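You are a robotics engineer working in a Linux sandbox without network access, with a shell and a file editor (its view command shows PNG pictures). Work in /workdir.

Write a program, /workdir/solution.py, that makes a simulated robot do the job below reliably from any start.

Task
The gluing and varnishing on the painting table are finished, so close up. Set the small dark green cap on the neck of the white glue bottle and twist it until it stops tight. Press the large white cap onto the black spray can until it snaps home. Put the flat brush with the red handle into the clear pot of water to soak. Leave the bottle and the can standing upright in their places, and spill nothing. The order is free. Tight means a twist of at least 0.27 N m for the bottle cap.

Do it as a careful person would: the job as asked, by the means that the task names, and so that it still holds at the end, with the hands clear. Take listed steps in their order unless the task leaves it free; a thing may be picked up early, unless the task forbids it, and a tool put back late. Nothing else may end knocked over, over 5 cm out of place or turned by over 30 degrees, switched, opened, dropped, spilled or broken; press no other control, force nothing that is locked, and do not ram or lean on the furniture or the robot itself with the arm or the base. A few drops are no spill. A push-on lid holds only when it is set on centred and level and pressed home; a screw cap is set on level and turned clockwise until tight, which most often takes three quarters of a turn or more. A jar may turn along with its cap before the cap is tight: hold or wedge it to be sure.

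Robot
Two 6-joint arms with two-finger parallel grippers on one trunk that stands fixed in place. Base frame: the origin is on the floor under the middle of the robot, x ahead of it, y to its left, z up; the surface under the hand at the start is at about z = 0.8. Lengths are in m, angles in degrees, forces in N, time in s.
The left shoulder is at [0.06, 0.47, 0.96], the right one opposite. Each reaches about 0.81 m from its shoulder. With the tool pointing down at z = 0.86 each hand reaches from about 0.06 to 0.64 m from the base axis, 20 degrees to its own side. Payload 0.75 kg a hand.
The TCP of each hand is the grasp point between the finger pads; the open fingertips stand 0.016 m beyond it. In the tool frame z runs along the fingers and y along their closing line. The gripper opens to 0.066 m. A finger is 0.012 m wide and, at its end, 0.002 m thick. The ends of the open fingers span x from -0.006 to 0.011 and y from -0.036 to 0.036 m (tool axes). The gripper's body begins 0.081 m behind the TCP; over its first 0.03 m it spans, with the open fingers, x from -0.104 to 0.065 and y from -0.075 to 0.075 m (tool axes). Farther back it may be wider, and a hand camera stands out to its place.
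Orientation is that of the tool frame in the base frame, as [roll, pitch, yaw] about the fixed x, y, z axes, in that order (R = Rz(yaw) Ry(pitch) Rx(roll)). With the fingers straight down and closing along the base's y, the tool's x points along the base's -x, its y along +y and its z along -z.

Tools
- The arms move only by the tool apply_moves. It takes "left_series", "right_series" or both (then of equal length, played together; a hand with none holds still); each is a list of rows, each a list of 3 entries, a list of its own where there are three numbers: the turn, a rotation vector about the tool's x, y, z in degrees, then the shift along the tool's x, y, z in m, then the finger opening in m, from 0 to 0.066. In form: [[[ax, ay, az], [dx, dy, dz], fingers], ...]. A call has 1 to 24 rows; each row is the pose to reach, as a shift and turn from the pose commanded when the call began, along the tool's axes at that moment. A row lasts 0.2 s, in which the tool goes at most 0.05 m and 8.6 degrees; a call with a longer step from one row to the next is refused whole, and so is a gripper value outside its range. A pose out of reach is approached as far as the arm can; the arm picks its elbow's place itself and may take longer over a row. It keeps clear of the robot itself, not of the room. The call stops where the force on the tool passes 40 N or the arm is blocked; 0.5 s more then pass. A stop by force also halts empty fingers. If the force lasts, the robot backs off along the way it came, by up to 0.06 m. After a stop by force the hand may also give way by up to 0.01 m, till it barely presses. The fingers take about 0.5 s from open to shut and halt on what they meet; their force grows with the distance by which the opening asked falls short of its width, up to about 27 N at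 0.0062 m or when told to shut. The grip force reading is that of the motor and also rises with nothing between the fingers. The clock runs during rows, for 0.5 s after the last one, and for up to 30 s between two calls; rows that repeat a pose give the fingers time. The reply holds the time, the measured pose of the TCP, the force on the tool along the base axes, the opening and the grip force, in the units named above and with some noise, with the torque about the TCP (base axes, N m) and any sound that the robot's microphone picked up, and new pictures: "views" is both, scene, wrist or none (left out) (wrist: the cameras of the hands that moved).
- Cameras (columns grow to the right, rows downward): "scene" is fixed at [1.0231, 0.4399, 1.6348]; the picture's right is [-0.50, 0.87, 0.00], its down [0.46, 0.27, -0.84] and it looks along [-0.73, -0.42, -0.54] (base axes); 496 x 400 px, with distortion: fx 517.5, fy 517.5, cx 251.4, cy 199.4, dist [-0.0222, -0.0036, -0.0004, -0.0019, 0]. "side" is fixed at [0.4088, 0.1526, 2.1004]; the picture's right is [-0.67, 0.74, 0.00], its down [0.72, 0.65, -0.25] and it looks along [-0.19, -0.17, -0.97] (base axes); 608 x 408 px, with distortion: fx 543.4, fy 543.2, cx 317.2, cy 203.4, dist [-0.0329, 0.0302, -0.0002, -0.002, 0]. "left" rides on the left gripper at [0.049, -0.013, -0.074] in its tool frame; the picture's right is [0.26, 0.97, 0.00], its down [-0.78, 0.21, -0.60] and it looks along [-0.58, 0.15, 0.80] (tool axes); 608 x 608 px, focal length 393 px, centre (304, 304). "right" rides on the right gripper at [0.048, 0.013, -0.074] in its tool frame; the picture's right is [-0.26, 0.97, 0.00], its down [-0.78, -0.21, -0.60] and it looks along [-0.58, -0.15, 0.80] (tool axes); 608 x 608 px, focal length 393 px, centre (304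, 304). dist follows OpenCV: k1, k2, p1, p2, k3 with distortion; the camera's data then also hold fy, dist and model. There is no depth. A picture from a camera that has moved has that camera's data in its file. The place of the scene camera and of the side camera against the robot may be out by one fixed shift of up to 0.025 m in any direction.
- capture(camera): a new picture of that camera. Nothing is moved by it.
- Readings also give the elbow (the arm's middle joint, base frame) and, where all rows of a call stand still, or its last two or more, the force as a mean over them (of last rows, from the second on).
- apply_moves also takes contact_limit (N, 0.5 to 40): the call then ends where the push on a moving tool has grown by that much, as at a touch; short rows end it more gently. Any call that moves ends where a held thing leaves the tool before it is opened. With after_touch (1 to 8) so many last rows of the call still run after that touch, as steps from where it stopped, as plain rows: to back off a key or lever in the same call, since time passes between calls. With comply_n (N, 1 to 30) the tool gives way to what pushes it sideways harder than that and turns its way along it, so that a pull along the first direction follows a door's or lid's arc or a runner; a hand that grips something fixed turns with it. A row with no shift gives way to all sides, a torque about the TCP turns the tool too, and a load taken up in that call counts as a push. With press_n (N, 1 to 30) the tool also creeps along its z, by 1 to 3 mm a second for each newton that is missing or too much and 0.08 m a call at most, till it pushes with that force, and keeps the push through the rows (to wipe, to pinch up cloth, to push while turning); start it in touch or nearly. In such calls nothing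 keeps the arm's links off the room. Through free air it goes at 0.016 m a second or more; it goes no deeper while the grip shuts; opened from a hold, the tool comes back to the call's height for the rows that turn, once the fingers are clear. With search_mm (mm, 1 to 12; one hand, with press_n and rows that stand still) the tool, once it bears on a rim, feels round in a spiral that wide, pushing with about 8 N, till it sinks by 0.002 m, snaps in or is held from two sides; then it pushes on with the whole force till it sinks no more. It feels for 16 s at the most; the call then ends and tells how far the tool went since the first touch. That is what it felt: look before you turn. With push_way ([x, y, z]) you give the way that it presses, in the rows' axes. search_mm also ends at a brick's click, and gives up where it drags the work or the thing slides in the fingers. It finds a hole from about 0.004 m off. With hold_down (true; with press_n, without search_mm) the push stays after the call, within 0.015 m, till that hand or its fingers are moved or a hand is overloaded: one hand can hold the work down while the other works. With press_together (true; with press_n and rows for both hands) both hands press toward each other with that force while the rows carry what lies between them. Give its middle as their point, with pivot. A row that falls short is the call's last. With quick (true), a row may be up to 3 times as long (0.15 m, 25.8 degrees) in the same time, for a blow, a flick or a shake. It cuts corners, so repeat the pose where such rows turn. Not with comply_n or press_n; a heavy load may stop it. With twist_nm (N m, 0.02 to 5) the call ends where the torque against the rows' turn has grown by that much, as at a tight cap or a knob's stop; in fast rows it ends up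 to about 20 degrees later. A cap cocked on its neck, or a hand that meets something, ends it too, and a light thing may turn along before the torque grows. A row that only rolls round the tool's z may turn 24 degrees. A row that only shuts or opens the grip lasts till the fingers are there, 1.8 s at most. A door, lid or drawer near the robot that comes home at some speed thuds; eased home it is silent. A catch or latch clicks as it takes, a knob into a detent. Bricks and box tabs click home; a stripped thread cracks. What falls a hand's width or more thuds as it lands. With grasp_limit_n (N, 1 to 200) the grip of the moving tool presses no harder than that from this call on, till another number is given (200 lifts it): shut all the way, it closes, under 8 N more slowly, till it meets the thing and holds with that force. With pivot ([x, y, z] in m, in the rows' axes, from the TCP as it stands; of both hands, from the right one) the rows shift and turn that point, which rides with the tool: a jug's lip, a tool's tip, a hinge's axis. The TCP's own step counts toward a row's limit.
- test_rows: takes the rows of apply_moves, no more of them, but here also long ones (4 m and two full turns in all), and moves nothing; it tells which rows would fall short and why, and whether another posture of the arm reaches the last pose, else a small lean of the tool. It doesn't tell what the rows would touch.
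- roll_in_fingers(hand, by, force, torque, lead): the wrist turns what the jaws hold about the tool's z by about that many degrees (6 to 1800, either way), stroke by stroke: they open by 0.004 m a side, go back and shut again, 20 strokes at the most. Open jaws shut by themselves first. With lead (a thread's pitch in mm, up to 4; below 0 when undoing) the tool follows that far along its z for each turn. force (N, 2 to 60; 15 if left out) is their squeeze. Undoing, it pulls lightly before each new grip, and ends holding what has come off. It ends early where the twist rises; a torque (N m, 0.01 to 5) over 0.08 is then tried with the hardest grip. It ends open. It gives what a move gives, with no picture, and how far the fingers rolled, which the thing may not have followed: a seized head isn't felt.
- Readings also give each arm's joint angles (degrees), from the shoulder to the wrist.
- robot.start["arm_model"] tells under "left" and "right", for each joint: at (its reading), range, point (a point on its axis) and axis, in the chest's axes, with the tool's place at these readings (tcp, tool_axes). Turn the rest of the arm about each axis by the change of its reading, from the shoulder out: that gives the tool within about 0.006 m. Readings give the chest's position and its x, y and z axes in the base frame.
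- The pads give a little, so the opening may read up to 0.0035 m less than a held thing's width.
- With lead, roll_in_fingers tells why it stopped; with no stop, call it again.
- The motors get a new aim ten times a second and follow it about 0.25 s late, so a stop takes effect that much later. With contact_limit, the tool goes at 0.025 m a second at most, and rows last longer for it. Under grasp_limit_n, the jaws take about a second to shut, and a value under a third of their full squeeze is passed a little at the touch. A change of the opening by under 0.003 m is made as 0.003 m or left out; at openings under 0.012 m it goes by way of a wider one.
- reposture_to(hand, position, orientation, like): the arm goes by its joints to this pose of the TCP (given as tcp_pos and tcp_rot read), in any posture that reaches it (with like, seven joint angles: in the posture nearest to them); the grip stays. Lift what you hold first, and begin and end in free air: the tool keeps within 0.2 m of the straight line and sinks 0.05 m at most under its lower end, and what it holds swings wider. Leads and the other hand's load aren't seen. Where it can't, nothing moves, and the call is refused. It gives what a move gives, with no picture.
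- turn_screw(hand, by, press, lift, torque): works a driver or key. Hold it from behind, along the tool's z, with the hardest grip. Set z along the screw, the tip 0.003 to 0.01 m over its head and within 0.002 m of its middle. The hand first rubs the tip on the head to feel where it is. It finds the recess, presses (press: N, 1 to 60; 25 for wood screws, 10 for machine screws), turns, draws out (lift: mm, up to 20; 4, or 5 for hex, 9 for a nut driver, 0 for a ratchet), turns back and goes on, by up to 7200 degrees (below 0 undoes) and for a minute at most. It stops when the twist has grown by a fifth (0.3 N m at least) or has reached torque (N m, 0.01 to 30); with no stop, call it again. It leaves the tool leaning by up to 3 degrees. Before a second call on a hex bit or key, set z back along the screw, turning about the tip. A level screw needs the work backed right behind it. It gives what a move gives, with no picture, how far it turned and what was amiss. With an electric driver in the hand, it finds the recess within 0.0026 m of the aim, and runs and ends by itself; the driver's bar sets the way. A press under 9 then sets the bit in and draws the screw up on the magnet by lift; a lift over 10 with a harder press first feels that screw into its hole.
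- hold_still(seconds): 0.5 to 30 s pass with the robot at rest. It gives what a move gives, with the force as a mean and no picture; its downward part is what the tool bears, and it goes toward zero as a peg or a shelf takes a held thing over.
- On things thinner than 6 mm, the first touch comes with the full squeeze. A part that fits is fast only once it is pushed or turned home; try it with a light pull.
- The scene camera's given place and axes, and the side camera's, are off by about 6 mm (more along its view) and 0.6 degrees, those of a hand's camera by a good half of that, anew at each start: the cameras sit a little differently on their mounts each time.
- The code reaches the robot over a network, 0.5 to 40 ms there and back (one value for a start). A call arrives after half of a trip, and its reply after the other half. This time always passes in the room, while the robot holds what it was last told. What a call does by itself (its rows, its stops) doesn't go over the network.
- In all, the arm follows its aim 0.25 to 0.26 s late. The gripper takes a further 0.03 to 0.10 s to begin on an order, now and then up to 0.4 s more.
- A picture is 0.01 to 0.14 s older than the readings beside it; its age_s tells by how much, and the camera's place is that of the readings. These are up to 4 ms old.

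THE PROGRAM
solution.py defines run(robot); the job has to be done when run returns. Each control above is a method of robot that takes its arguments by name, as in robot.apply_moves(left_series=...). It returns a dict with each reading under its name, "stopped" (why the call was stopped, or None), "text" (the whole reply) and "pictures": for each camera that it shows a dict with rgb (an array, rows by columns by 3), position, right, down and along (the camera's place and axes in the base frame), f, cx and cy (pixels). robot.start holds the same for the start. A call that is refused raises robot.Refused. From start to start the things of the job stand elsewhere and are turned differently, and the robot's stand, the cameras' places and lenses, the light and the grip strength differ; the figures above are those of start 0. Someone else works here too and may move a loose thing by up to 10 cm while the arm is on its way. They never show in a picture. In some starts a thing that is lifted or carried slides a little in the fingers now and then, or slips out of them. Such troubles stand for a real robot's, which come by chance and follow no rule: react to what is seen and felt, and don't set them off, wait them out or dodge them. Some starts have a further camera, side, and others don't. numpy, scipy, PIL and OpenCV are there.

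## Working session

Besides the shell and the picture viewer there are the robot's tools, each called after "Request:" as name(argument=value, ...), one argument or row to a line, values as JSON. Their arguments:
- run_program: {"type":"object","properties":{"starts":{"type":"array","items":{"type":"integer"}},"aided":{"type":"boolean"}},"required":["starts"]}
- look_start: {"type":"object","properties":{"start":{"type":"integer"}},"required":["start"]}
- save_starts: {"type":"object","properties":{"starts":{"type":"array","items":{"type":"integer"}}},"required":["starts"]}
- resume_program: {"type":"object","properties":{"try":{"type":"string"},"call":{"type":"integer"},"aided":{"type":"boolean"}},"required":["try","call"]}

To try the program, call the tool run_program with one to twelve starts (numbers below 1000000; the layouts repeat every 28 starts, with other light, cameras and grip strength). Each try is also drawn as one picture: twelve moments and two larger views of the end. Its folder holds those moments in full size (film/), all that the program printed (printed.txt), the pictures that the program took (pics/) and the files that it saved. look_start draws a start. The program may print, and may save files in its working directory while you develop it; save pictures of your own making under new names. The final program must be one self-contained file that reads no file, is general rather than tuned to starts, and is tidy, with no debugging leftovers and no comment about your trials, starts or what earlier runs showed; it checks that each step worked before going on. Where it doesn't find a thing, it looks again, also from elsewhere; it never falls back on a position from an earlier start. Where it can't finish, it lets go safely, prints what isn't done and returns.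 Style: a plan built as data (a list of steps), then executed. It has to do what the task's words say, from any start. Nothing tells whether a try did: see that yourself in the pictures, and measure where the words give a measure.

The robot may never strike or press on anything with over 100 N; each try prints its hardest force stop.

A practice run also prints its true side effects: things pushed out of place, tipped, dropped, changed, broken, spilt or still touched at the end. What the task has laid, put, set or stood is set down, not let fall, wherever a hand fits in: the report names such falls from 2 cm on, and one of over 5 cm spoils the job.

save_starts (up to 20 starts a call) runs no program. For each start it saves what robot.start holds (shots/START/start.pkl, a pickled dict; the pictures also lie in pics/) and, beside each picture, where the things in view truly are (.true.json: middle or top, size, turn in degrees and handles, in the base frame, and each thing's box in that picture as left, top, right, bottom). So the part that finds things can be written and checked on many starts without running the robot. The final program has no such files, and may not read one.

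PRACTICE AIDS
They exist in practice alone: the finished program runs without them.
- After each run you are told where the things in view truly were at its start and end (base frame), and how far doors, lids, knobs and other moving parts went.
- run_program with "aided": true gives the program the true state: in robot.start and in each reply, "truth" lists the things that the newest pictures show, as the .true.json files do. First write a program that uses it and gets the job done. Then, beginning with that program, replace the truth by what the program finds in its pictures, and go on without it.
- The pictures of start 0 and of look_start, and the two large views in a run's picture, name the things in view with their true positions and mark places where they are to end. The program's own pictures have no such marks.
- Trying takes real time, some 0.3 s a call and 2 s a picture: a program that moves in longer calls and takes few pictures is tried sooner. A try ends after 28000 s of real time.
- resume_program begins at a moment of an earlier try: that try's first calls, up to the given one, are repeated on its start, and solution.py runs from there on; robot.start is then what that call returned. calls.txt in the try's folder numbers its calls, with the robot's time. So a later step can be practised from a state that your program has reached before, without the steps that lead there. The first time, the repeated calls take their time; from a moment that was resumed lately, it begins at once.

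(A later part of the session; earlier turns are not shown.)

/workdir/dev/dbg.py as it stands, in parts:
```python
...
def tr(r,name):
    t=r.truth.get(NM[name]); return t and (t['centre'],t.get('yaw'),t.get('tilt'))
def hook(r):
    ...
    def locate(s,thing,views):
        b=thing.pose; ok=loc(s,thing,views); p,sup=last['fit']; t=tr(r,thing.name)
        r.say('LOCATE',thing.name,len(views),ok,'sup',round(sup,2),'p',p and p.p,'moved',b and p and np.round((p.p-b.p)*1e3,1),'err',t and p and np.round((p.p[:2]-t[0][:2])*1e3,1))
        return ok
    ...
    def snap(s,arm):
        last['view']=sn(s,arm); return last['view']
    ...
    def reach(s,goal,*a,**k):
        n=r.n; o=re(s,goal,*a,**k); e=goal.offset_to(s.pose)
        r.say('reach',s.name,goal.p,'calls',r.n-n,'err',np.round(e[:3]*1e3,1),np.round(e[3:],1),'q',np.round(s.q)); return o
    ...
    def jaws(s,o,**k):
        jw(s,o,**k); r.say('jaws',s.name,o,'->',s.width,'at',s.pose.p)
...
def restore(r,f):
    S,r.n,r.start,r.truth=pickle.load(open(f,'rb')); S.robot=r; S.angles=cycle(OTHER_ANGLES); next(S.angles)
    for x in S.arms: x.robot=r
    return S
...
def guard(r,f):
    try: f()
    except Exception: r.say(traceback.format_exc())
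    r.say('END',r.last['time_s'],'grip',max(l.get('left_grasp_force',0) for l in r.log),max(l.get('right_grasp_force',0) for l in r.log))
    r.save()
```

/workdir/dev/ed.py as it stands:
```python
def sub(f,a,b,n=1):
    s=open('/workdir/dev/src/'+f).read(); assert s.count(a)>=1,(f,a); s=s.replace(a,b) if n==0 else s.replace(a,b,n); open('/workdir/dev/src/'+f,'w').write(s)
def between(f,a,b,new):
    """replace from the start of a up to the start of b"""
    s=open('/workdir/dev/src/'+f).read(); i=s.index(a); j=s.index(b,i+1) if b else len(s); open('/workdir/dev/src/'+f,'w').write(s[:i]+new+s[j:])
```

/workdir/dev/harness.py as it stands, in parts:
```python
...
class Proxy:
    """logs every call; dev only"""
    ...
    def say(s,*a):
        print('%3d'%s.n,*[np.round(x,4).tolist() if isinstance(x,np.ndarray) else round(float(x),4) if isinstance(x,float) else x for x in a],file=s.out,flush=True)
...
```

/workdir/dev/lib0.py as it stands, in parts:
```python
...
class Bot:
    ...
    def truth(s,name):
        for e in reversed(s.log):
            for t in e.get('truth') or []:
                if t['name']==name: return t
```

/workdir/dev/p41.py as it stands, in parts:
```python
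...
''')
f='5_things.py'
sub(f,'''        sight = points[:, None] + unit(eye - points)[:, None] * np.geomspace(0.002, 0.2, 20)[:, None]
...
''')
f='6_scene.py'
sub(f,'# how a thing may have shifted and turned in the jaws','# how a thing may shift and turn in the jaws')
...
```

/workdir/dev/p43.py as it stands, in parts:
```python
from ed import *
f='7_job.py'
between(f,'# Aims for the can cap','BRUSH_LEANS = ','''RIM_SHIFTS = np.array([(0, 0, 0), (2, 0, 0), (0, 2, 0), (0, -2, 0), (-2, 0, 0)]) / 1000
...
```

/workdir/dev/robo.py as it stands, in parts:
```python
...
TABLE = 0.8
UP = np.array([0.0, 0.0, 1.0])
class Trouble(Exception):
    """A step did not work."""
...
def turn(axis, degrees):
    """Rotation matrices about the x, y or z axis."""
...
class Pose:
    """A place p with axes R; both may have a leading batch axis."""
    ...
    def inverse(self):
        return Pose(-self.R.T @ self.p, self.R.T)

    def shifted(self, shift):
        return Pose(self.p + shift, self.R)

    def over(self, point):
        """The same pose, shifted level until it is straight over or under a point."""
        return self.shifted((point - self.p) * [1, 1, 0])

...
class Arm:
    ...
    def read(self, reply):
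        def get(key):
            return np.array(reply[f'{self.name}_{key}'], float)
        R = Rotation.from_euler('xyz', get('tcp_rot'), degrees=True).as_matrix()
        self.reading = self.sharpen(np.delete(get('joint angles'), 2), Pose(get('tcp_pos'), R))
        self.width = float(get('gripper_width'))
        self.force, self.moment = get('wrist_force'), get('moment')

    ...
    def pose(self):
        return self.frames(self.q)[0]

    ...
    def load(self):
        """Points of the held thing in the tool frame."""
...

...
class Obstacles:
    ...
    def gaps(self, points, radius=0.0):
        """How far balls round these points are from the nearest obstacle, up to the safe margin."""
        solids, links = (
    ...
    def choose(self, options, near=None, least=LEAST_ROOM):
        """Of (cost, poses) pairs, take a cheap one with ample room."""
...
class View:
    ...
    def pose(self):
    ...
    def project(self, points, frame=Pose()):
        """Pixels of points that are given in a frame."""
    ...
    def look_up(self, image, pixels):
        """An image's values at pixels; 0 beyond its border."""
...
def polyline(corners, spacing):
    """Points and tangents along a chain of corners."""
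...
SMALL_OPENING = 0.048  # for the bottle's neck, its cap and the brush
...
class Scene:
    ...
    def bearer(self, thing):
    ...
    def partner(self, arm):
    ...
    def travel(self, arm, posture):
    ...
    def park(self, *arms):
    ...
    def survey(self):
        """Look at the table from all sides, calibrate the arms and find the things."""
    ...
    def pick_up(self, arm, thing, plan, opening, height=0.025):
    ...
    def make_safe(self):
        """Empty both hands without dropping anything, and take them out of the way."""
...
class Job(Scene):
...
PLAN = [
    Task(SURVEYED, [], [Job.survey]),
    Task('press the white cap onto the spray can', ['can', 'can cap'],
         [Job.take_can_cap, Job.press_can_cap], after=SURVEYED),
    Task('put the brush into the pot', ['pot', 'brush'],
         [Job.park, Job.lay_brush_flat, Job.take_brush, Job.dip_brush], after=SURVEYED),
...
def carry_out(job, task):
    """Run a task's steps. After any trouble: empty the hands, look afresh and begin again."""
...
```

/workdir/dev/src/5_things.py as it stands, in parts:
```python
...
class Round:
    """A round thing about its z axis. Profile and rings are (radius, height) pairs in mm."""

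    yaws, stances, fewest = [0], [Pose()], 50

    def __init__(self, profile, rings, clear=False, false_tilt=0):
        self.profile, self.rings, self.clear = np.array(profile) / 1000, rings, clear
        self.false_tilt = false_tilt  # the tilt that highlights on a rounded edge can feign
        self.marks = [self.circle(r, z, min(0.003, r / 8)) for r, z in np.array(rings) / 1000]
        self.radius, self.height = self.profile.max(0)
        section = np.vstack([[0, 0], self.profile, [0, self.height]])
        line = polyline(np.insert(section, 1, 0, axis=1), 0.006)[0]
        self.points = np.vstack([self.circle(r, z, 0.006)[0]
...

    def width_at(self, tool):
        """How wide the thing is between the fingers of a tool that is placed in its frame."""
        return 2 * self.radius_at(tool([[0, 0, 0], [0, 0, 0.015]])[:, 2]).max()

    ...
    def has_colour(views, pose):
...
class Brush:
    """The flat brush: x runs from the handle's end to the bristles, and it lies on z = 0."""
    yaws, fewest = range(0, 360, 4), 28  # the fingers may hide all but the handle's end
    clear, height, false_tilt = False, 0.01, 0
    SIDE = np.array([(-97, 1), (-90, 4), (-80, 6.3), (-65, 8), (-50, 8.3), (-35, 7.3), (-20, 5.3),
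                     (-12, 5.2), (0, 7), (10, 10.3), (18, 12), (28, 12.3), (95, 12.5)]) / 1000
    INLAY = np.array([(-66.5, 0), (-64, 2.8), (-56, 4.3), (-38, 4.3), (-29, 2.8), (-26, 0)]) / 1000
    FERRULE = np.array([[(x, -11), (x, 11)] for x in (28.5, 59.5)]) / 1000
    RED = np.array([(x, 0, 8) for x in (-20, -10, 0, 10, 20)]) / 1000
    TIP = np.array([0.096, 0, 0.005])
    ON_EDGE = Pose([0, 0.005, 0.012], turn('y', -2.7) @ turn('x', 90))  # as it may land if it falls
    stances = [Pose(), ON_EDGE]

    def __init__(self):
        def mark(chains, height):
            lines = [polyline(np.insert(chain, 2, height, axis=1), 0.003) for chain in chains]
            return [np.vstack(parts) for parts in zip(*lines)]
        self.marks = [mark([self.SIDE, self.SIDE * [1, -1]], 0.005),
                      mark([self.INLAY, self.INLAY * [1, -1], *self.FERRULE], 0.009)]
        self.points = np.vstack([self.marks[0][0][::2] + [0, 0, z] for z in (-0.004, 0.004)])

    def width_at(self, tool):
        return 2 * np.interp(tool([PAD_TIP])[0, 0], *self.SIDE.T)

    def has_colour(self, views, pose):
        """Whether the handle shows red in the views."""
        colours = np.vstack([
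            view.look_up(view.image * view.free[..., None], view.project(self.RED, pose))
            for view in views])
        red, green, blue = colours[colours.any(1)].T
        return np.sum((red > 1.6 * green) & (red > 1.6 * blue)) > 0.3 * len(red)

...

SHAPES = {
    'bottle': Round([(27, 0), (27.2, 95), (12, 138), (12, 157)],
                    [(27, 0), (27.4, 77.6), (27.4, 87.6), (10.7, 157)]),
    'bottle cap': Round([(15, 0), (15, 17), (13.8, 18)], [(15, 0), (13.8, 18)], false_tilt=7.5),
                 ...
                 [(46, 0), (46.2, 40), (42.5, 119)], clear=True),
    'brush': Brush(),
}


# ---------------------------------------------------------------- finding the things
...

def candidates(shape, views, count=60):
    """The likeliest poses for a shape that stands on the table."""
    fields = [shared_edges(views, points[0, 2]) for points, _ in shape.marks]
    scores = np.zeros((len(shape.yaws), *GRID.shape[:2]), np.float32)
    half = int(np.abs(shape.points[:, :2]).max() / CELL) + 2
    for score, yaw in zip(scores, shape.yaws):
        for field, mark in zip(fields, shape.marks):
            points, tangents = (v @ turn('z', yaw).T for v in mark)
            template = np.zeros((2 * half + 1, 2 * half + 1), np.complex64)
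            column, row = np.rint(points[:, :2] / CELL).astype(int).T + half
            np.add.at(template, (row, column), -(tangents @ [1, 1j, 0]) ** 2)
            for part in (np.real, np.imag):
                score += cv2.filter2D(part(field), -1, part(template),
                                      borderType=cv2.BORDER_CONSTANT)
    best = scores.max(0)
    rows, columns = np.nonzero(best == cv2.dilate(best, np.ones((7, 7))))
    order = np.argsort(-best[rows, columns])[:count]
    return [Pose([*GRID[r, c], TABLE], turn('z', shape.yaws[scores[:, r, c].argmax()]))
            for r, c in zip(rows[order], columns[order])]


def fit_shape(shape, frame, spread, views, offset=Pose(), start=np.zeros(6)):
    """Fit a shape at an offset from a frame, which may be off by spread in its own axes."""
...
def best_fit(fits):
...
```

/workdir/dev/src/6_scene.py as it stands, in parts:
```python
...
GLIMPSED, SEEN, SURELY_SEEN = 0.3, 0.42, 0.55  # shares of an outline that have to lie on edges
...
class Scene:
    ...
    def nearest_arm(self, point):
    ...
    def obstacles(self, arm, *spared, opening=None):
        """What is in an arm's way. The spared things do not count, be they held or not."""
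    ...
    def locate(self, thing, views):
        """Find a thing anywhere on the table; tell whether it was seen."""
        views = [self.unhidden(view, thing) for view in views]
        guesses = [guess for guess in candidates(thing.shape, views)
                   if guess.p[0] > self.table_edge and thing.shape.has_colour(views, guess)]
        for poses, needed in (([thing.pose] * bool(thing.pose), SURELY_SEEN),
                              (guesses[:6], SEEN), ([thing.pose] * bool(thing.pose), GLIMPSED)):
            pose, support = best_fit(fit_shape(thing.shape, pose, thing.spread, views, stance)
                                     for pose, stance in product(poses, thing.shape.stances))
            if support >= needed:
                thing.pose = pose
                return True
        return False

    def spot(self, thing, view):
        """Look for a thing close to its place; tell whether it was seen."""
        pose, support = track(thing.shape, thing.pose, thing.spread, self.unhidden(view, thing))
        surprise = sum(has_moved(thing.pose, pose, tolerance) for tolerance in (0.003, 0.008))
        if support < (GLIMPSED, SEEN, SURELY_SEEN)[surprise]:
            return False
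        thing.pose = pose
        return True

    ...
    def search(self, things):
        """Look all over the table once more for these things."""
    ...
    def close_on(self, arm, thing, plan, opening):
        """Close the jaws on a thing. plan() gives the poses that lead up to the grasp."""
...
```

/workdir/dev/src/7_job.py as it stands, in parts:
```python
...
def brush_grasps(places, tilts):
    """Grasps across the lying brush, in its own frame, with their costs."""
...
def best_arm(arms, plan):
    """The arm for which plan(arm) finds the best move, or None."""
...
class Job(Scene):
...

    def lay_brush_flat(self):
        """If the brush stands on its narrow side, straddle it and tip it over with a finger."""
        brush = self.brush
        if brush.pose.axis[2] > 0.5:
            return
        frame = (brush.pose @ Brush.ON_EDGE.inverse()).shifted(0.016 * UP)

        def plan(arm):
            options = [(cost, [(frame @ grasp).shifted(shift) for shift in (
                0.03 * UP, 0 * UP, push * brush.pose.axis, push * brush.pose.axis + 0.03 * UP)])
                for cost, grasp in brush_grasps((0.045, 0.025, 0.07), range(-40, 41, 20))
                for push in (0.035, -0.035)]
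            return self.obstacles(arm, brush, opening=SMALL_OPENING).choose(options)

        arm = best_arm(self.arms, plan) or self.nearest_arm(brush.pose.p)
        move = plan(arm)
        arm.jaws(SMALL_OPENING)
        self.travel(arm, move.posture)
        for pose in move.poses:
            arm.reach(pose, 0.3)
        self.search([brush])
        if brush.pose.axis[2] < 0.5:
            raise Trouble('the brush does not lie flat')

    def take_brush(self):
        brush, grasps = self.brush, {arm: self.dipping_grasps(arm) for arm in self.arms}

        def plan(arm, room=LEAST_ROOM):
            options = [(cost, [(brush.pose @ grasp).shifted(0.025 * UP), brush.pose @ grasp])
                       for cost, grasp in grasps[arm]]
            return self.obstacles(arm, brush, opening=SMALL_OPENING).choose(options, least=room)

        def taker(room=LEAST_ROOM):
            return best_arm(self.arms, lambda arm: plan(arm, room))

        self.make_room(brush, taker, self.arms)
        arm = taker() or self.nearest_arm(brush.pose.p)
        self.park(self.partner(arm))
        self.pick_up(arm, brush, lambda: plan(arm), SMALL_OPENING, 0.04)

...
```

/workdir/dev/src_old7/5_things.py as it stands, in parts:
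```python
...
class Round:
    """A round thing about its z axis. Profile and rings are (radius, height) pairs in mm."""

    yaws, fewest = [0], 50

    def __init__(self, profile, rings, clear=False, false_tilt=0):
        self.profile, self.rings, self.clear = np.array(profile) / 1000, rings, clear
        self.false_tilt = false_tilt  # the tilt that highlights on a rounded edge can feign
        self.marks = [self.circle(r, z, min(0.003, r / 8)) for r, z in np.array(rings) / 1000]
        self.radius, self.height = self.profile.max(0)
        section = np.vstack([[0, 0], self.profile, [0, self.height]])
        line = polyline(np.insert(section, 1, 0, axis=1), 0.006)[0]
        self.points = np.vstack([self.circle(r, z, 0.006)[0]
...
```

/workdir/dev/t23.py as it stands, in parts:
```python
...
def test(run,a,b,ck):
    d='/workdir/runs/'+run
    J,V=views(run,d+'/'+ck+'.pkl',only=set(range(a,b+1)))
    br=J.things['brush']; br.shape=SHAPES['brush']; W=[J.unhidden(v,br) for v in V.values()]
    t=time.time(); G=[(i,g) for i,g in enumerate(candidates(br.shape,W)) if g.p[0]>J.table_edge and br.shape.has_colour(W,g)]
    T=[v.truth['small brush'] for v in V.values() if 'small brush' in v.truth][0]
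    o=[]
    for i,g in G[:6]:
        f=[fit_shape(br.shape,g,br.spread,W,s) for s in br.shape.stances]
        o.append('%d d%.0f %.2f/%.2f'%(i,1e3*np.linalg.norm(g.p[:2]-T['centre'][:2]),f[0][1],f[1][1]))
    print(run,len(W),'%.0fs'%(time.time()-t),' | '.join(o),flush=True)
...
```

```bash
cd /workdir/dev; python - <<'E'
from ed import *
sub('5_things.py',"    yaws, stances, fewest = [0], [Pose()], 50\n","    yaws, fewest = [0], 50\n")
between('5_things.py',"    ON_EDGE = Pose(","    def width_at(self, tool):\n        return 2 * np.interp","""
    def __init__(self):
        self.marks = [self.mark([self.SIDE, self.SIDE * [1, -1]], 0.005),
                      self.mark([self.INLAY, self.INLAY * [1, -1], *self.FERRULE], 0.009)]
        self.points = np.vstack([self.marks[0][0][::2] + [0, 0, z] for z in (-0.004, 0.004)])

    @staticmethod
    def mark(chains, height):
        lines = [polyline(np.insert(chain, 2, height, axis=1), 0.003) for chain in chains]
        return [np.vstack(parts) for parts in zip(*lines)]

""")
between('5_things.py','        colours = np.vstack([\n            view.look_up(view.image * view.free','        return np.sum((red > 1.6',"""        spots = [(view, view.project(self.RED, pose)) for view in views]
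        red, green, blue = np.vstack([
            view.look_up(view.image, pixels)[view.look_up(view.free, pixels) > 0]
            for view, pixels in spots]).T
""")
sub('5_things.py',"""

SHAPES = {""","""

class BrushOnEdge(Brush):
    \"\"\"The brush on its narrow side, as it may land after a fall.\"\"\"

    height = 0.028
    STANCE = Pose([0, 0, 0.012], turn('y', -2.7) @ turn('x', 90))

    def __init__(self):
        super().__init__()
        self.points = self.STANCE(self.points - [0, 0, 0.005])

    def width_at(self, tool):
        return Brush.height

    def outline(self, eye):
        \"\"\"The upper edge of the far face, and the lower edge and the ferrule of the near one.\"\"\"
        near = -0.002 * np.sign(eye[1])
        parts = self.mark([self.SIDE], -near), self.mark([self.SIDE * [1, -1], *self.FERRULE], near)
        points, tangents = (np.vstack(v) for v in zip(*parts))
        return self.STANCE(points), tangents @ self.STANCE.R.T


SHAPES = {""")
sub('5_things.py',"""    'brush': Brush(),
}
""","""    'brush': Brush(),
}
STANCES = {'brush': [SHAPES['brush'], BrushOnEdge()]}  # for things that can lie in several ways
""")
sub('5_things.py',"def candidates(shape, views, count=60):\n    \"\"\"The likeliest poses for a shape that stands on the table.","def candidates(shape, views, count=400):\n    \"\"\"Poses for a shape that stands on the table, the likeliest first.")
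between('6_scene.py',"        guesses = [guess for guess in candidates","    def spot(self","""        guesses = [guess for guess in candidates(thing.shape, views)
                   if guess.p[0] > self.table_edge and thing.shape.has_colour(views, guess)][:6]
        last = [thing.pose] if thing.pose else []
        for poses, needed in ((last, SURELY_SEEN), (guesses, SEEN), (last, GLIMPSED)):
            fits = [(*fit_shape(shape, pose, thing.spread, views), shape)
                    for shape in STANCES.get(thing.name, [thing.shape]) for pose in poses]
            if best_fit(fits)[1] >= needed:
                thing.pose, _, thing.shape = best_fit(fits)
                return True
        return False

""")
between('7_job.py',"    def lay_brush_flat(self):","    def take_brush(self):","""    def lay_brush_flat(self):
        \"\"\"If the brush stands on its narrow side, pinch it aslant so that it tips over.\"\"\"
        brush, opening = self.brush, 0.036
        if not isinstance(brush.shape, BrushOnEdge):
            return

        def plan(arm):
            grasps = [(cost, brush.pose @ Pose(0.015 * UP, turn('x', slant)) @ grasp)
                      for cost, grasp in brush_grasps((0.045, 0.02, 0.07), range(-40, 41, 20))
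                      for slant in (35, -35)]
            options = [(cost, [grasp @ Pose([0, 0, -0.03]), grasp]) for cost, grasp in grasps]
            return self.obstacles(arm, brush, opening=opening).choose(options)

        arm = best_arm(self.arms, plan) or self.nearest_arm(brush.pose.p)
        self.close_on(arm, brush, lambda: plan(arm), opening)
        arm.jaws(opening)
        arm.reach(arm.pose @ Pose([0, 0, -0.04]), 0.3, 0.005)
        self.search([brush])
        if isinstance(brush.shape, BrushOnEdge):
            raise Trouble('the brush does not lie flat')

""")
E
python build.py
sed -i "s/b=thing.pose; ok=loc(s,thing,views); p,sup=last\['fit'\]/b=thing.pose; ok=loc(s,thing,views); p,sup=last['fit'][:2]/; s/r.say('LOCATE',thing.name,len(views)/r.say('LOCATE',thing.name+'!EDGE'*isinstance(thing.shape,BrushOnEdge),len(views)/" dbg.py
sed -i "s/f=\[fit_shape(br.shape,g,br.spread,W,s) for s in br.shape.stances\]/f=[fit_shape(s,g,br.spread,W) for s in STANCES['brush']]/" t23.py
export OMP_NUM_THREADS=1; (timeout 550 python t23.py e; timeout 400 python t23.py 042) > t23a.txt 2>&1 & (timeout 280 python t23.py 040; timeout 280 python t23.py 039) > t23b.txt 2>&1; wait; cat t23a.txt t23b.txt | cut -c1-140
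```

```text
042_start153 14 5s 12 d9 0.41/0.53 | 128 d28 0.33/0.40 | 164 d46 0.24/0.28
042_start153 14 6s 4 d7 0.39/0.55 | 153 d28 0.29/0.41 | 205 d39 0.29/0.36 | 339 d69 0.28/0.26
042_start153 14 6s 6 d7 0.37/0.55 | 94 d28 0.32/0.39 | 151 d40 0.28/0.33
042_start153 14 6s 11 d9 0.42/0.54 | 124 d28 0.31/0.38 | 156 d46 0.26/0.24
042_start126 14 5s 0 d6 0.63/0.37 | 32 d27 0.38/0.37 | 63 d92 0.35/0.32
042_start131 14 8s 0 d4 0.67/0.39 | 1 d26 0.42/0.43 | 10 d97 0.44/0.39 | 17 d79 0.33/0.36
042_start146 14 6s 0 d4 0.61/0.42 | 53 d94 0.40/0.39 | 66 d55 0.37/0.39 | 70 d28 0.37/0.35
042_start147 14 5s 0 d6 0.59/0.48 | 55 d25 0.40/0.36 | 228 d94 0.34/0.31
042_start148 14 5s 0 d3 0.64/0.39 | 1 d26 0.39/0.34 | 11 d46 0.32/0.34
042_start149 14 7s 0 d3 0.61/0.43 | 10 d29 0.36/0.37
042_start151 14 5s 0 d6 0.60/0.33 | 20 d24 0.40/0.32 | 29 d47 0.29/0.35
042_start152 14 6s 0 d5 0.62/0.36 | 2 d29 0.42/0.35 | 18 d64 0.29/0.35
042_start153 14 5s 0 d3 0.58/0.41 | 2 d27 0.37/0.38
042_start154 14 6s 0 d4 0.65/0.38 | 44 d28 0.41/0.33 | 72 d92 0.37/0.34 | 78 d48 0.33/0.35 | 85 d58 0.32/0.35
042_start155 14 5s 0 d4 0.70/0.42 | 40 d94 0.48/0.42 | 42 d28 0.42/0.38
042_start156 14 6s 0 d4 0.65/0.36 | 2 d32 0.40/0.36 | 4 d36 0.33/0.33 | 20 d64 0.33/0.34
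040_start126 14 6s 0 d6 0.66/0.37 | 39 d27 0.37/0.29 | 65 d92 0.39/0.33
040_start131 14 7s 0 d6 0.66/0.41 | 1 d26 0.42/0.45 | 9 d97 0.44/0.39 | 17 d79 0.33/0.36
040_start135 14 6s 0 d2 0.64/0.43 | 1 d30 0.40/0.37 | 43 d44 0.25/0.28
040_start138 14 6s 0 d1 0.62/0.40 | 1 d69 0.43/0.34 | 19 d29 0.37/0.39
040_start139 14 7s 0 d10 0.59/0.32 | 13 d24 0.34/0.34 | 53 d43 0.25/0.27 | 128 d96 0.32/0.37
040_start140 14 5s 0 d2 0.65/0.42 | 13 d29 0.36/0.29
040_start141 14 6s 0 d1 0.56/0.34 | 16 d30 0.35/0.31
040_start142 14 5s 0 d6 0.64/0.39 | 1 d41 0.34/0.36 | 5 d30 0.37/0.34
040_start143 14 5s 0 d5 0.64/0.36 | 2 d27 0.38/0.30 | 30 d76 0.36/0.31
040_start144 14 7s 0 d2 0.61/0.42 | 14 d27 0.32/0.35 | 35 d95 0.36/0.31
040_start145 14 6s 0 d8 0.67/0.51 | 35 d20 0.45/0.37
040_start146 14 6s 0 d4 0.62/0.41 | 57 d94 0.42/0.38 | 69 d28 0.37/0.34 | 72 d55 0.36/0.39 | 101 d81 0.38/0.45
039_start117 14 6s 0 d8 0.57/0.46 | 66 d20 0.44/0.37
039_start122 14 6s 0 d2 0.61/0.38 | 1 d12 0.36/0.27 | 3 d28 0.34/0.33
039_start131 14 5s 0 d6 0.69/0.40 | 1 d26 0.42/0.45 | 9 d99 0.44/0.39 | 15 d79 0.32/0.36
039_start132 14 6s 0 d1 0.64/0.36 | 1 d29 0.46/0.33 | 2 d41 0.37/0.32
039_start133 14 5s 0 d3 0.63/0.39 | 1 d29 0.41/0.37 | 24 d93 0.36/0.44 | 53 d82 0.28/0.27
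039_start134 14 5s 0 d3 0.64/0.37 | 18 d32 0.43/0.37 | 181 d91 0.39/0.34
039_start135 14 6s 0 d2 0.64/0.41 | 1 d30 0.38/0.34 | 48 d43 0.27/0.28
039_start136 14 7s 0 d2 0.58/0.33 | 3 d29 0.40/0.31 | 8 d43 0.33/0.34 | 13 d65 0.39/0.37
039_start137 14 7s 0 d6 0.59/0.43 | 1 d37 0.28/0.32 | 2 d34 0.39/0.33 | 25 d68 0.29/0.30
039_start150 14 7s 0 d3 0.62/0.39 | 3 d28 0.38/0.30 | 4 d42 0.35/0.30 | 5 d73 0.36/0.34
039_start178 14 8s 0 d3 0.65/0.38 | 1 d10 0.39/0.28 | 3 d28 0.37/0.30 | 4 d46 0.33/0.32 | 6 d55 0.28/0.32
039_start66 14 7s 0 d4 0.66/0.39 | 2 d28 0.37/0.37 | 3 d47 0.37/0.38 | 5 d72 0.36/0.41
```

Request:
resume_program(
  try="042_start153",
  call=94,
  aided=true,
)

```text
start 153: the program ran to its end; ended at 289 s after 41 calls; force stops 0; side effects: brush small was dropped, not set down; picture: runs/044_start153/film.png
truly, at the start (base frame, m): glue bottle middle [0.473, 0.139, 0.878], turned -62.0 degrees; spray can middle [0.517, -0.267, 0.905], turned -41.0 degrees; small brush middle [0.377, -0.033, 0.805], turned 96.0 degrees; brush pot middle [0.48, -0.024, 0.86], turned -160.0 degrees; spray nozzle middle [0.517, -0.267, 1.022], slid to -0.0 (shut 0.0, open 0.003); bottle cap middle [0.39, 0.13, 0.809], turned -90.0 degrees; spray can cap middle [0.41, -0.31, 0.827], turned -90.0 degrees
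truly, at the end (base frame, m): glue bottle middle [0.473, 0.139, 0.878], turned -62.0 degrees; spray can middle [0.517, -0.267, 0.905], turned -41.0 degrees; small brush middle [0.156, -0.11, 0.051], turned 86.0 degrees; brush pot middle [0.48, -0.024, 0.86], turned -160.0 degrees; spray can cap middle [0.517, -0.267, 1.016], turned -45.0 degrees; bottle cap middle [0.39, 0.13, 0.809], turned -90.0 degrees
truly, parts that move: spray nozzle slides from 0 (shut) to 3 (open) mm: -0 at the start, -0 to -0 on the way, -0 at the end
```

```bash
cd /workdir/runs/044_start153; grep -vE "LOCATE (can|bottle|pot)" dev.txt | cut -c1-190 | head -50; python - <<'E'
import pickle
L=pickle.load(open('log.pkl','rb')); last=None
for l in L:
    for t in l.get('truth') or []:
        if t['name']=='small brush' and (t['centre'],t['yaw'],t['tilt'])!=last: last=(t['centre'],t['yaw'],t['tilt']); print(l['n'],last,end='; ')
E
```

```text
 94 ===== make_safe 204.6
 95    >> apply_moves ['heard: thud']
 95 jaws right 0.048 -> 0.0485 at [0.3736, -0.0443, 1.1309]
 98 reach right [0.3507, -0.0601, 1.1848] calls 3 err [0.3, 0.2, -3.6] [0.0, 0.2, 0.0] q [59.0, 18.0, 45.0, -11.0, 92.0, -141.0]
135 LOCATE brush 14 False sup 0.29 p [0.3784, -0.0358, 0.8026] moved [3.3, 1.6, -0.4] err [222.4, 74.2]
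135 Traceback (most recent call last):
  File "/workdir/dev/dbg.py", line 100, in guard
    try: f()
         ~^^
  File "solution.py", line 8, in go
    J=restore(r,CK); J.brush.shape=SHAPES['brush']; J.make_safe(); J.search([J.pot,J.brush])
                                                                   ~~~~~~~~^^^^^^^^^^^^^^^^^
  File "/workdir/dev/robo.py", line 1148, in search
    raise Trouble('did not find the ' + ' and the '.join(missing))
robo.Trouble: did not find the brush

135 END 288.7 grip 0.2 30.9
0 ([0.341, -0.041, 1.07], -171.0, 50); 95 ([0.156, -0.11, 0.051], 86.0, 0); 
```

```bash
cd /workdir/dev; head -3 ../runs/043_start153/calls.txt | cut -c1-150; sed -n '90,97p' ../runs/043_start153/calls.txt | cut -c1-120; echo; sed -n '90,97p' ../runs/044_start153/calls.txt | cut -c1-120;  echo; sed -n '90,97p' ../runs/042_start153/calls.txt | cut -c1-120; cat > e4.py <<'E'
import sys; sys.path.insert(0,'/workdir/dev')
import dbg,robo
from dbg import *
CK=open('/workdir/dev/ck.txt').read().strip()
def run(robot):
    r=dbg.Proxy(robot); dbg.hook(r)
    def go():
        J=restore(r,CK); J.brush.shape=SHAPES['brush']; J.make_safe()
        t=[t for t in r.last['truth'] if t['name']=='small brush']; r.say(t)
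        J.search([J.pot,J.brush])
        r.say(carry_out(J,PLAN[2]))
    dbg.guard(r,go)
E
echo /workdir/runs/042_start153/ck_135.pkl > ck.txt; cp e4.py ../solution.py
```

```text
1 3.8 s apply_moves
2 8.0 s apply_moves
3 8.0 s capture
90 186.8 s apply_moves
91 186.8 s capture
92 193.9 s apply_moves
93 199.2 s apply_moves
94 205.2 s apply_moves
95 206.6 s apply_moves
96 209.5 s apply_moves
97 210.5 s apply_moves

90 186.8 s apply_moves
91 186.8 s capture
92 193.9 s apply_moves
93 199.2 s apply_moves
94 204.6 s apply_moves
95 205.9 s apply_moves
96 208.9 s apply_moves
97 209.8 s apply_moves

90 186.8 s apply_moves
91 186.8 s capture
92 193.9 s apply_moves
93 199.2 s apply_moves
94 205.2 s apply_moves
95 206.6 s apply_moves
96 209.5 s apply_moves
97 210.5 s apply_moves
```

Request:
resume_program(
  try="042_start153",
  call=135,
  aided=true,
)

```text
start 153: the program ran to its end; ended at 1253 s after 417 calls; force stops 0; side effects: brush small was dropped, not set down; picture: runs/045_start153/film.png
truly, at the start (base frame, m): glue bottle middle [0.473, 0.139, 0.878], turned -62.0 degrees; spray can middle [0.517, -0.267, 0.905], turned -41.0 degrees; small brush middle [0.377, -0.033, 0.805], turned 96.0 degrees; brush pot middle [0.48, -0.024, 0.86], turned -160.0 degrees; spray nozzle middle [0.517, -0.267, 1.022], slid to -0.0 (shut 0.0, open 0.003); bottle cap middle [0.39, 0.13, 0.809], turned -90.0 degrees; spray can cap middle [0.41, -0.31, 0.827], turned -90.0 degrees
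truly, at the end (base frame, m): glue bottle middle [0.473, 0.139, 0.878], turned -62.0 degrees; spray can middle [0.517, -0.267, 0.905], turned -41.0 degrees; small brush middle [0.209, -0.116, 0.051], turned 77.0 degrees; brush pot middle [0.48, -0.024, 0.86], turned -160.0 degrees; spray can cap middle [0.517, -0.267, 1.016], turned -45.0 degrees; bottle cap middle [0.39, 0.13, 0.809], turned -90.0 degrees
truly, parts that move: spray nozzle slides from 0 (shut) to 3 (open) mm: -0 at the start, -0 to -0 on the way, -0 at the end
Trouble while trying to put the brush into the pot: did not find the brush.
Trouble while trying to put the brush into the pot: did not find the brush.
Trouble while trying to put the brush into the pot: could not make sure where the brush is.
Trouble while trying to put the brush into the pot: did not find the brush.
Trouble while trying to put the brush into the pot: could not make sure where the brush is.
Trouble while trying to put the brush into the pot: could not make sure where the brush is.
```

```bash
cd /workdir/dev; cat > e5.py <<'E'
import sys; sys.path.insert(0,'/workdir/dev')
import dbg,robo
from dbg import *
def run(robot):
    r=dbg.Proxy(robot); dbg.hook(r)
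    def go():
        J=Job(r); J.survey(); b=J.brush; op=0.036
        def tilt(): return r.truth['small brush']['tilt']
        def plan(arm):
            o=[]
            for cost,g in brush_grasps((0.04,),range(-20,21,20)):
                for s in (1,-1):
                    def at(sl,h): return b.pose@Pose([0,0,h],turn('x',sl))@Pose([0,0,-0.005])@g
                    g0=at(30*s,0.0095)
                    o.append((cost,[g0.shifted(.03*UP),g0,at(30*s,.025),at(-10*s,.025),at(-48*s,.025),at(-48*s,.0165)]))
            return J.obstacles(arm,b,opening=op).choose(o,least=0.003)
        arm=best_arm(J.arms,plan); m=plan(arm); arm.jaws(op); J.travel(arm,m.posture)
        for p in m.poses[:2]: arm.reach(p,.3)
        arm.jaws(0.0); J.snap(arm); r.say('tilt',tilt())
        for p in m.poses[2:4]: arm.reach(p,.3); J.snap(arm); r.say('tilt',tilt())
        if abs(tilt()-90)<30: arm.reach(m.poses[3].shifted(-.009*UP),.3)
        else:
            for p in m.poses[4:]: arm.reach(p,.3); J.snap(arm); r.say('tilt',tilt())
        arm.jaws(op); arm.reach(arm.pose@Pose([0,0,-.04]),.3); J.snap(arm); r.say('TILT',tr(r,'brush'))
        if abs(tilt()-90)>10: return
        J.search([b]); r.say(carry_out(J,PLAN[2]))
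    dbg.guard(r,go)
E
cp e5.py ../solution.py
```

```text
(no output)
```

Request:
run_program(
  starts=[147,148,149,152],
  aided=true,
)

```text
start 147: the program ran to its end; ended at 65 s after 33 calls; force stops 0; side effects: none; picture: runs/046_start147/film.png
truly, at the start (base frame, m): glue bottle middle [0.417, 0.104, 0.878], turned 108.0 degrees; spray can middle [0.46, -0.264, 0.905], turned -170.0 degrees; small brush middle [0.369, -0.005, 0.805], turned 10.0 degrees; brush pot middle [0.426, -0.129, 0.86], turned -170.0 degrees; spray nozzle middle [0.46, -0.264, 1.022], slid to -0.0 (shut 0.0, open 0.003); bottle cap middle [0.34, 0.13, 0.809], turned -90.0 degrees; spray can cap middle [0.36, -0.31, 0.827], turned -90.0 degrees
truly, at the end (base frame, m): glue bottle middle [0.417, 0.104, 0.878], turned 108.0 degrees; spray can middle [0.46, -0.264, 0.905], turned -170.0 degrees; small brush middle [0.369, -0.005, 0.805], turned 10.0 degrees; brush pot middle [0.426, -0.129, 0.86], turned -170.0 degrees; spray nozzle middle [0.46, -0.264, 1.022], slid to -0.0 (shut 0.0, open 0.003); spray can cap middle [0.36, -0.31, 0.827], turned -90.0 degrees; bottle cap middle [0.34, 0.13, 0.809], turned -90.0 degrees
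truly, parts that move: spray nozzle slides from 0 (shut) to 3 (open) mm: -0 at the start, -0 to -0 on the way, -0 at the end

start 148: the program ran to its end; ended at 65 s after 33 calls; force stops 0; side effects: none; picture: runs/046_start148/film.png
truly, at the start (base frame, m): glue bottle middle [0.391, 0.112, 0.878], turned -96.0 degrees; spray can middle [0.463, -0.127, 0.905], turned -136.0 degrees; small brush middle [0.321, -0.095, 0.805], turned -110.0 degrees; brush pot middle [0.446, -0.002, 0.86], turned 99.0 degrees; spray nozzle middle [0.463, -0.127, 1.022], slid to -0.0 (shut 0.0, open 0.003); bottle cap middle [0.34, 0.18, 0.809], turned -90.0 degrees; spray can cap middle [0.36, -0.26, 0.827], turned -90.0 degrees
truly, at the end (base frame, m): glue bottle middle [0.391, 0.112, 0.878], turned -96.0 degrees; spray can middle [0.463, -0.127, 0.905], turned -136.0 degrees; small brush middle [0.321, -0.095, 0.805], turned -110.0 degrees; brush pot middle [0.446, -0.002, 0.86], turned 99.0 degrees; spray nozzle middle [0.463, -0.127, 1.022], slid to -0.0 (shut 0.0, open 0.003); spray can cap middle [0.36, -0.26, 0.827], turned -90.0 degrees; bottle cap middle [0.34, 0.18, 0.809], turned -90.0 degrees
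truly, parts that move: spray nozzle slides from 0 (shut) to 3 (open) mm: -0 at the start, -0 to -0 on the way, -0 at the end

start 149: the program ran to its end; ended at 141 s after 63 calls; force stops 0; side effects: none; picture: runs/046_start149/film.png
truly, at the start (base frame, m): glue bottle middle [0.509, 0.113, 0.878], turned 15.0 degrees; spray can middle [0.516, -0.231, 0.905], turned 49.0 degrees; small brush middle [0.333, -0.093, 0.805], turned -84.0 degrees; brush pot middle [0.473, -0.041, 0.86], turned -121.0 degrees; spray nozzle middle [0.516, -0.231, 1.022], slid to -0.0 (shut 0.0, open 0.003); spray can cap middle [0.41, -0.26, 0.827], turned -90.0 degrees; bottle cap middle [0.39, 0.18, 0.809], turned -90.0 degrees
truly, at the end (base frame, m): glue bottle middle [0.509, 0.113, 0.878], turned 15.0 degrees; spray can middle [0.516, -0.231, 0.905], turned 49.0 degrees; small brush middle [0.299, -0.095, 0.805], turned -87.0 degrees; brush pot middle [0.473, -0.041, 0.86], turned -121.0 degrees; spray can cap middle [0.41, -0.26, 0.827], turned -90.0 degrees; spray nozzle middle [0.516, -0.231, 1.022], slid to -0.0 (shut 0.0, open 0.003); bottle cap middle [0.39, 0.18, 0.809], turned -90.0 degrees
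truly, parts that move: spray nozzle slides from 0 (shut) to 3 (open) mm: -0 at the start, -0 to -0 on the way, -0 at the end

start 152: the program ran to its end; ended at 64 s after 33 calls; force stops 0; side effects: none; picture: runs/046_start152/film.png
truly, at the start (base frame, m): glue bottle middle [0.404, 0.094, 0.878], turned -108.0 degrees; spray can middle [0.329, -0.202, 0.905], turned 162.0 degrees; small brush middle [0.297, -0.026, 0.805], turned 64.0 degrees; brush pot middle [0.446, -0.036, 0.86], turned 3.0 degrees; spray nozzle middle [0.329, -0.202, 1.022], slid to -0.0 (shut 0.0, open 0.003); bottle cap middle [0.34, 0.13, 0.809], turned -90.0 degrees; spray can cap middle [0.36, -0.31, 0.827], turned -90.0 degrees
truly, at the end (base frame, m): glue bottle middle [0.404, 0.094, 0.878], turned -108.0 degrees; spray can middle [0.329, -0.202, 0.905], turned 162.0 degrees; small brush middle [0.297, -0.026, 0.805], turned 64.0 degrees; brush pot middle [0.446, -0.036, 0.86], turned 3.0 degrees; spray nozzle middle [0.329, -0.202, 1.022], slid to -0.0 (shut 0.0, open 0.003); spray can cap middle [0.36, -0.31, 0.827], turned -90.0 degrees; bottle cap middle [0.34, 0.13, 0.809], turned -90.0 degrees
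truly, parts that move: spray nozzle slides from 0 (shut) to 3 (open) mm: -0 at the start, -0 to -0 on the way, -0 at the end
```

```bash
cd /workdir/runs; for d in 046_*; do echo "## $d"; grep -E "tilt|TILT|jaws|=====|!!!|Trouble|LOCATE brush|locate brush|END" $d/dev.txt | cut -c1-150 | head -32; done
```

```text
## 046_start147
 33 LOCATE brush 16 True sup 0.57 p [0.3643, -0.0025, 0.7996] moved None err [-4.7, 2.5]
    arm=best_arm(J.arms,plan); m=plan(arm); arm.jaws(op); J.travel(arm,m.posture)
 33 END 64.5 grip 0.1 0.2
## 046_start148
 33 LOCATE brush 16 True sup 0.6 p [0.323, -0.0922, 0.8006] moved None err [2.0, 2.8]
    arm=best_arm(J.arms,plan); m=plan(arm); arm.jaws(op); J.travel(arm,m.posture)
 33 END 65.3 grip 0.2 0.1
## 046_start149
 33 LOCATE brush 16 True sup 0.61 p [0.3338, -0.0909, 0.801] moved None err [0.8, 2.1]
 34 jaws right 0.036 -> 0.036 at [0.2715, -0.3442, 1.159]
 42 jaws right 0.0 -> 0.0 at [0.3446, -0.127, 0.823]
 43 tilt 1
 47 tilt 0
 52 tilt 0
 57 tilt 0
 59 tilt 0
 60 jaws right 0.036 -> 0.035 at [0.333, -0.127, 0.8332]
 63 TILT ([0.299, -0.095, 0.805], -87.0, 0)
 63 END 141.4 grip 0.2 26.6
## 046_start152
 33 LOCATE brush 16 True sup 0.59 p [0.2919, -0.0261, 0.8] moved None err [-5.1, -0.1]
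    arm=best_arm(J.arms,plan); m=plan(arm); arm.jaws(op); J.travel(arm,m.posture)
 33 END 64.2 grip 0.1 0.2
```

```bash
cd /workdir/dev; cat > e5.py <<'E'
import sys; sys.path.insert(0,'/workdir/dev')
import dbg,robo
from dbg import *
def run(robot):
    r=dbg.Proxy(robot); dbg.hook(r)
    def go():
        J=Job(r); J.survey(); b=J.brush; op=0.036; g=np.random.default_rng(1)
        def tilt(): return r.truth['small brush']['tilt']
        def plan(arm):
            o=[(c,[(b.pose@q).shifted(.025*UP),b.pose@q]) for c,q in brush_grasps((0.04,),range(-20,21,20))]
            return J.obstacles(arm,b,opening=SMALL_OPENING).choose(o)
        for k in range(6):
            arm=best_arm(J.arms,plan); J.park(J.partner(arm)); J.pick_up(arm,b,lambda:plan(arm),SMALL_OPENING,0.04)
            o=[]
            for i in range(1500):
                h=g.uniform(.03,.07); x=g.uniform(J.table_edge+.06,.48); s=g.choice([-1,1])*g.uniform(80,90)
                P=Pose([x,g.uniform(-.25,.25),TABLE+h],turn('z',g.uniform(0,360))@turn('x',s))
                if P(b.shape.points)[:,0].min()<J.table_edge+.02: continue
                p=P@arm.hold.inverse(); o.append((h*.6,[p.shifted(.03*UP),p]))
            m=J.obstacles(arm).choose(o); J.travel(arm,m.posture); arm.reach(m.poses[1],.3)
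            arm.held=None; arm.jaws(0.03); 
            with suppress(Trouble): arm.reach(arm.pose@Pose([0,0,-.035]),.6,.01)
            J.snap(arm); r.say('TILT',m.poses[1].p,tr(r,'brush')); J.search([b])
            if isinstance(b.shape,BrushOnEdge) or abs(tilt()-90)<10: break
        else: return
        r.say(carry_out(J,PLAN[2]))
    dbg.guard(r,go)
E
cp e5.py ../solution.py
```

```text
(no output)
```

Request:
run_program(
  starts=[147,148,149],
  aided=true,
)

```text
start 147: the program ran to its end; ended at 116 s after 53 calls; force stops 0; side effects: brush small is still touched; picture: runs/047_start147/film.png
truly, at the start (base frame, m): glue bottle middle [0.417, 0.104, 0.878], turned 108.0 degrees; spray can middle [0.46, -0.264, 0.905], turned -170.0 degrees; small brush middle [0.369, -0.005, 0.805], turned 10.0 degrees; brush pot middle [0.426, -0.129, 0.86], turned -170.0 degrees; spray nozzle middle [0.46, -0.264, 1.022], slid to -0.0 (shut 0.0, open 0.003); bottle cap middle [0.34, 0.13, 0.809], turned -90.0 degrees; spray can cap middle [0.36, -0.31, 0.827], turned -90.0 degrees
truly, at the end (base frame, m): glue bottle middle [0.417, 0.104, 0.878], turned 108.0 degrees; spray can middle [0.46, -0.264, 0.905], turned -170.0 degrees; small brush middle [0.367, -0.007, 0.847], turned 10.0 degrees; brush pot middle [0.426, -0.129, 0.86], turned -170.0 degrees; bottle cap middle [0.34, 0.13, 0.809], turned -90.0 degrees; spray nozzle middle [0.46, -0.264, 1.022], slid to -0.0 (shut 0.0, open 0.003); spray can cap middle [0.36, -0.31, 0.827], turned -90.0 degrees
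truly, parts that move: spray nozzle slides from 0 (shut) to 3 (open) mm: -0 at the start, -0 to -0 on the way, -0 at the end

start 148: the program ran to its end; ended at 166 s after 71 calls; force stops 0; side effects: none; picture: runs/047_start148/film.png
truly, at the start (base frame, m): glue bottle middle [0.391, 0.112, 0.878], turned -96.0 degrees; spray can middle [0.463, -0.127, 0.905], turned -136.0 degrees; small brush middle [0.321, -0.095, 0.805], turned -110.0 degrees; brush pot middle [0.446, -0.002, 0.86], turned 99.0 degrees; spray nozzle middle [0.463, -0.127, 1.022], slid to -0.0 (shut 0.0, open 0.003); bottle cap middle [0.34, 0.18, 0.809], turned -90.0 degrees; spray can cap middle [0.36, -0.26, 0.827], turned -90.0 degrees
truly, at the end (base frame, m): glue bottle middle [0.391, 0.112, 0.878], turned -96.0 degrees; spray can middle [0.463, -0.127, 0.905], turned -136.0 degrees; small brush middle [0.297, -0.186, 0.805], turned -113.0 degrees; brush pot middle [0.446, -0.002, 0.86], turned 99.0 degrees; spray nozzle middle [0.463, -0.127, 1.022], slid to -0.0 (shut 0.0, open 0.003); spray can cap middle [0.36, -0.26, 0.827], turned -90.0 degrees; bottle cap middle [0.34, 0.18, 0.809], turned -90.0 degrees
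truly, parts that move: spray nozzle slides from 0 (shut) to 3 (open) mm: -0 at the start, -0 to -0 on the way, -0 at the end

start 149: the program ran to its end; ended at 109 s after 47 calls; force stops 0; side effects: brush small is still touched; picture: runs/047_start149/film.png
truly, at the start (base frame, m): glue bottle middle [0.509, 0.113, 0.878], turned 15.0 degrees; spray can middle [0.516, -0.231, 0.905], turned 49.0 degrees; small brush middle [0.333, -0.093, 0.805], turned -84.0 degrees; brush pot middle [0.473, -0.041, 0.86], turned -121.0 degrees; spray nozzle middle [0.516, -0.231, 1.022], slid to -0.0 (shut 0.0, open 0.003); spray can cap middle [0.41, -0.26, 0.827], turned -90.0 degrees; bottle cap middle [0.39, 0.18, 0.809], turned -90.0 degrees
truly, at the end (base frame, m): glue bottle middle [0.509, 0.113, 0.878], turned 15.0 degrees; spray can middle [0.516, -0.231, 0.905], turned 49.0 degrees; small brush middle [0.333, -0.093, 0.845], turned -85.0 degrees; brush pot middle [0.473, -0.041, 0.86], turned -121.0 degrees; spray can cap middle [0.41, -0.26, 0.827], turned -90.0 degrees; spray nozzle middle [0.516, -0.231, 1.022], slid to -0.0 (shut 0.0, open 0.003); bottle cap middle [0.39, 0.18, 0.809], turned -90.0 degrees
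truly, parts that move: spray nozzle slides from 0 (shut) to 3 (open) mm: -0 at the start, -0 to -0 on the way, -0 at the end
```

```bash
cd /workdir/runs; for d in 047_*; do echo "## $d"; grep -E "TILT|=====|!!!|Trouble|Error|LOCATE brush|END" $d/dev.txt | cut -c1-150 | head -32; done
```

```text
## 047_start147
 33 LOCATE brush 16 True sup 0.55 p [0.3639, -0.0027, 0.7999] moved None err [-5.1, 2.3]
    raise Trouble(f'the {self.arm.name} hand has no room to work')
robo.Trouble: the left hand has no room to work
 53 END 116.4 grip 33.3 0.2
## 047_start148
 33 LOCATE brush 16 True sup 0.6 p [0.3229, -0.0923, 0.8008] moved None err [1.9, 2.7]
 71 LOCATE brush 14 True sup 0.67 p [0.3003, -0.1827, 0.8008] moved [-22.6, -90.5, -0.1] err [3.3, 3.3]
    raise Trouble(f'the {self.arm.name} hand has no room to work')
robo.Trouble: the right hand has no room to work
 71 END 165.7 grip 0.2 0.2
## 047_start149
 33 LOCATE brush 16 True sup 0.6 p [0.3342, -0.0916, 0.8009] moved None err [1.2, 1.4]
    raise Trouble(f'the {self.arm.name} hand has no room to work')
robo.Trouble: the right hand has no room to work
 47 END 109.0 grip 0.2 33.2
```

```bash
cd /workdir/dev; python - <<'E'
s=open('e5.py').read()
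a=s.index("            arm=best_arm"); b=s.index("            m=J.obstacles")
s=s[:a]+'''            J.take_brush(); arm=J.bearer(b)
            o=[]
            for i in range(4000):
                h=g.uniform(.03,.16); x=g.uniform(J.table_edge+.09,.50); s=g.uniform(65,90)
                P=Pose([x,g.uniform(-.25,.25),TABLE+h],turn('z',g.uniform(0,360))@turn('y',g.uniform(-5,15))@turn('x',s*g.choice([-1,1])))
                C=P(b.shape.points)
                if C[:,0].min()<J.table_edge+.04 or J.obstacles(arm).gaps(C*[1,1,0]+[0,0,.82]).min()<.035: continue
                p=P@arm.hold.inverse(); o.append((h*.6+(90-s)*.002,[p.shifted(.02*UP),p]))
'''+s[b:]
s=s.replace("for k in range(6)","for k in range(8)")
open('e5.py','w').write(s)
E
cp e5.py ../solution.py
```

```text
(no output)
```

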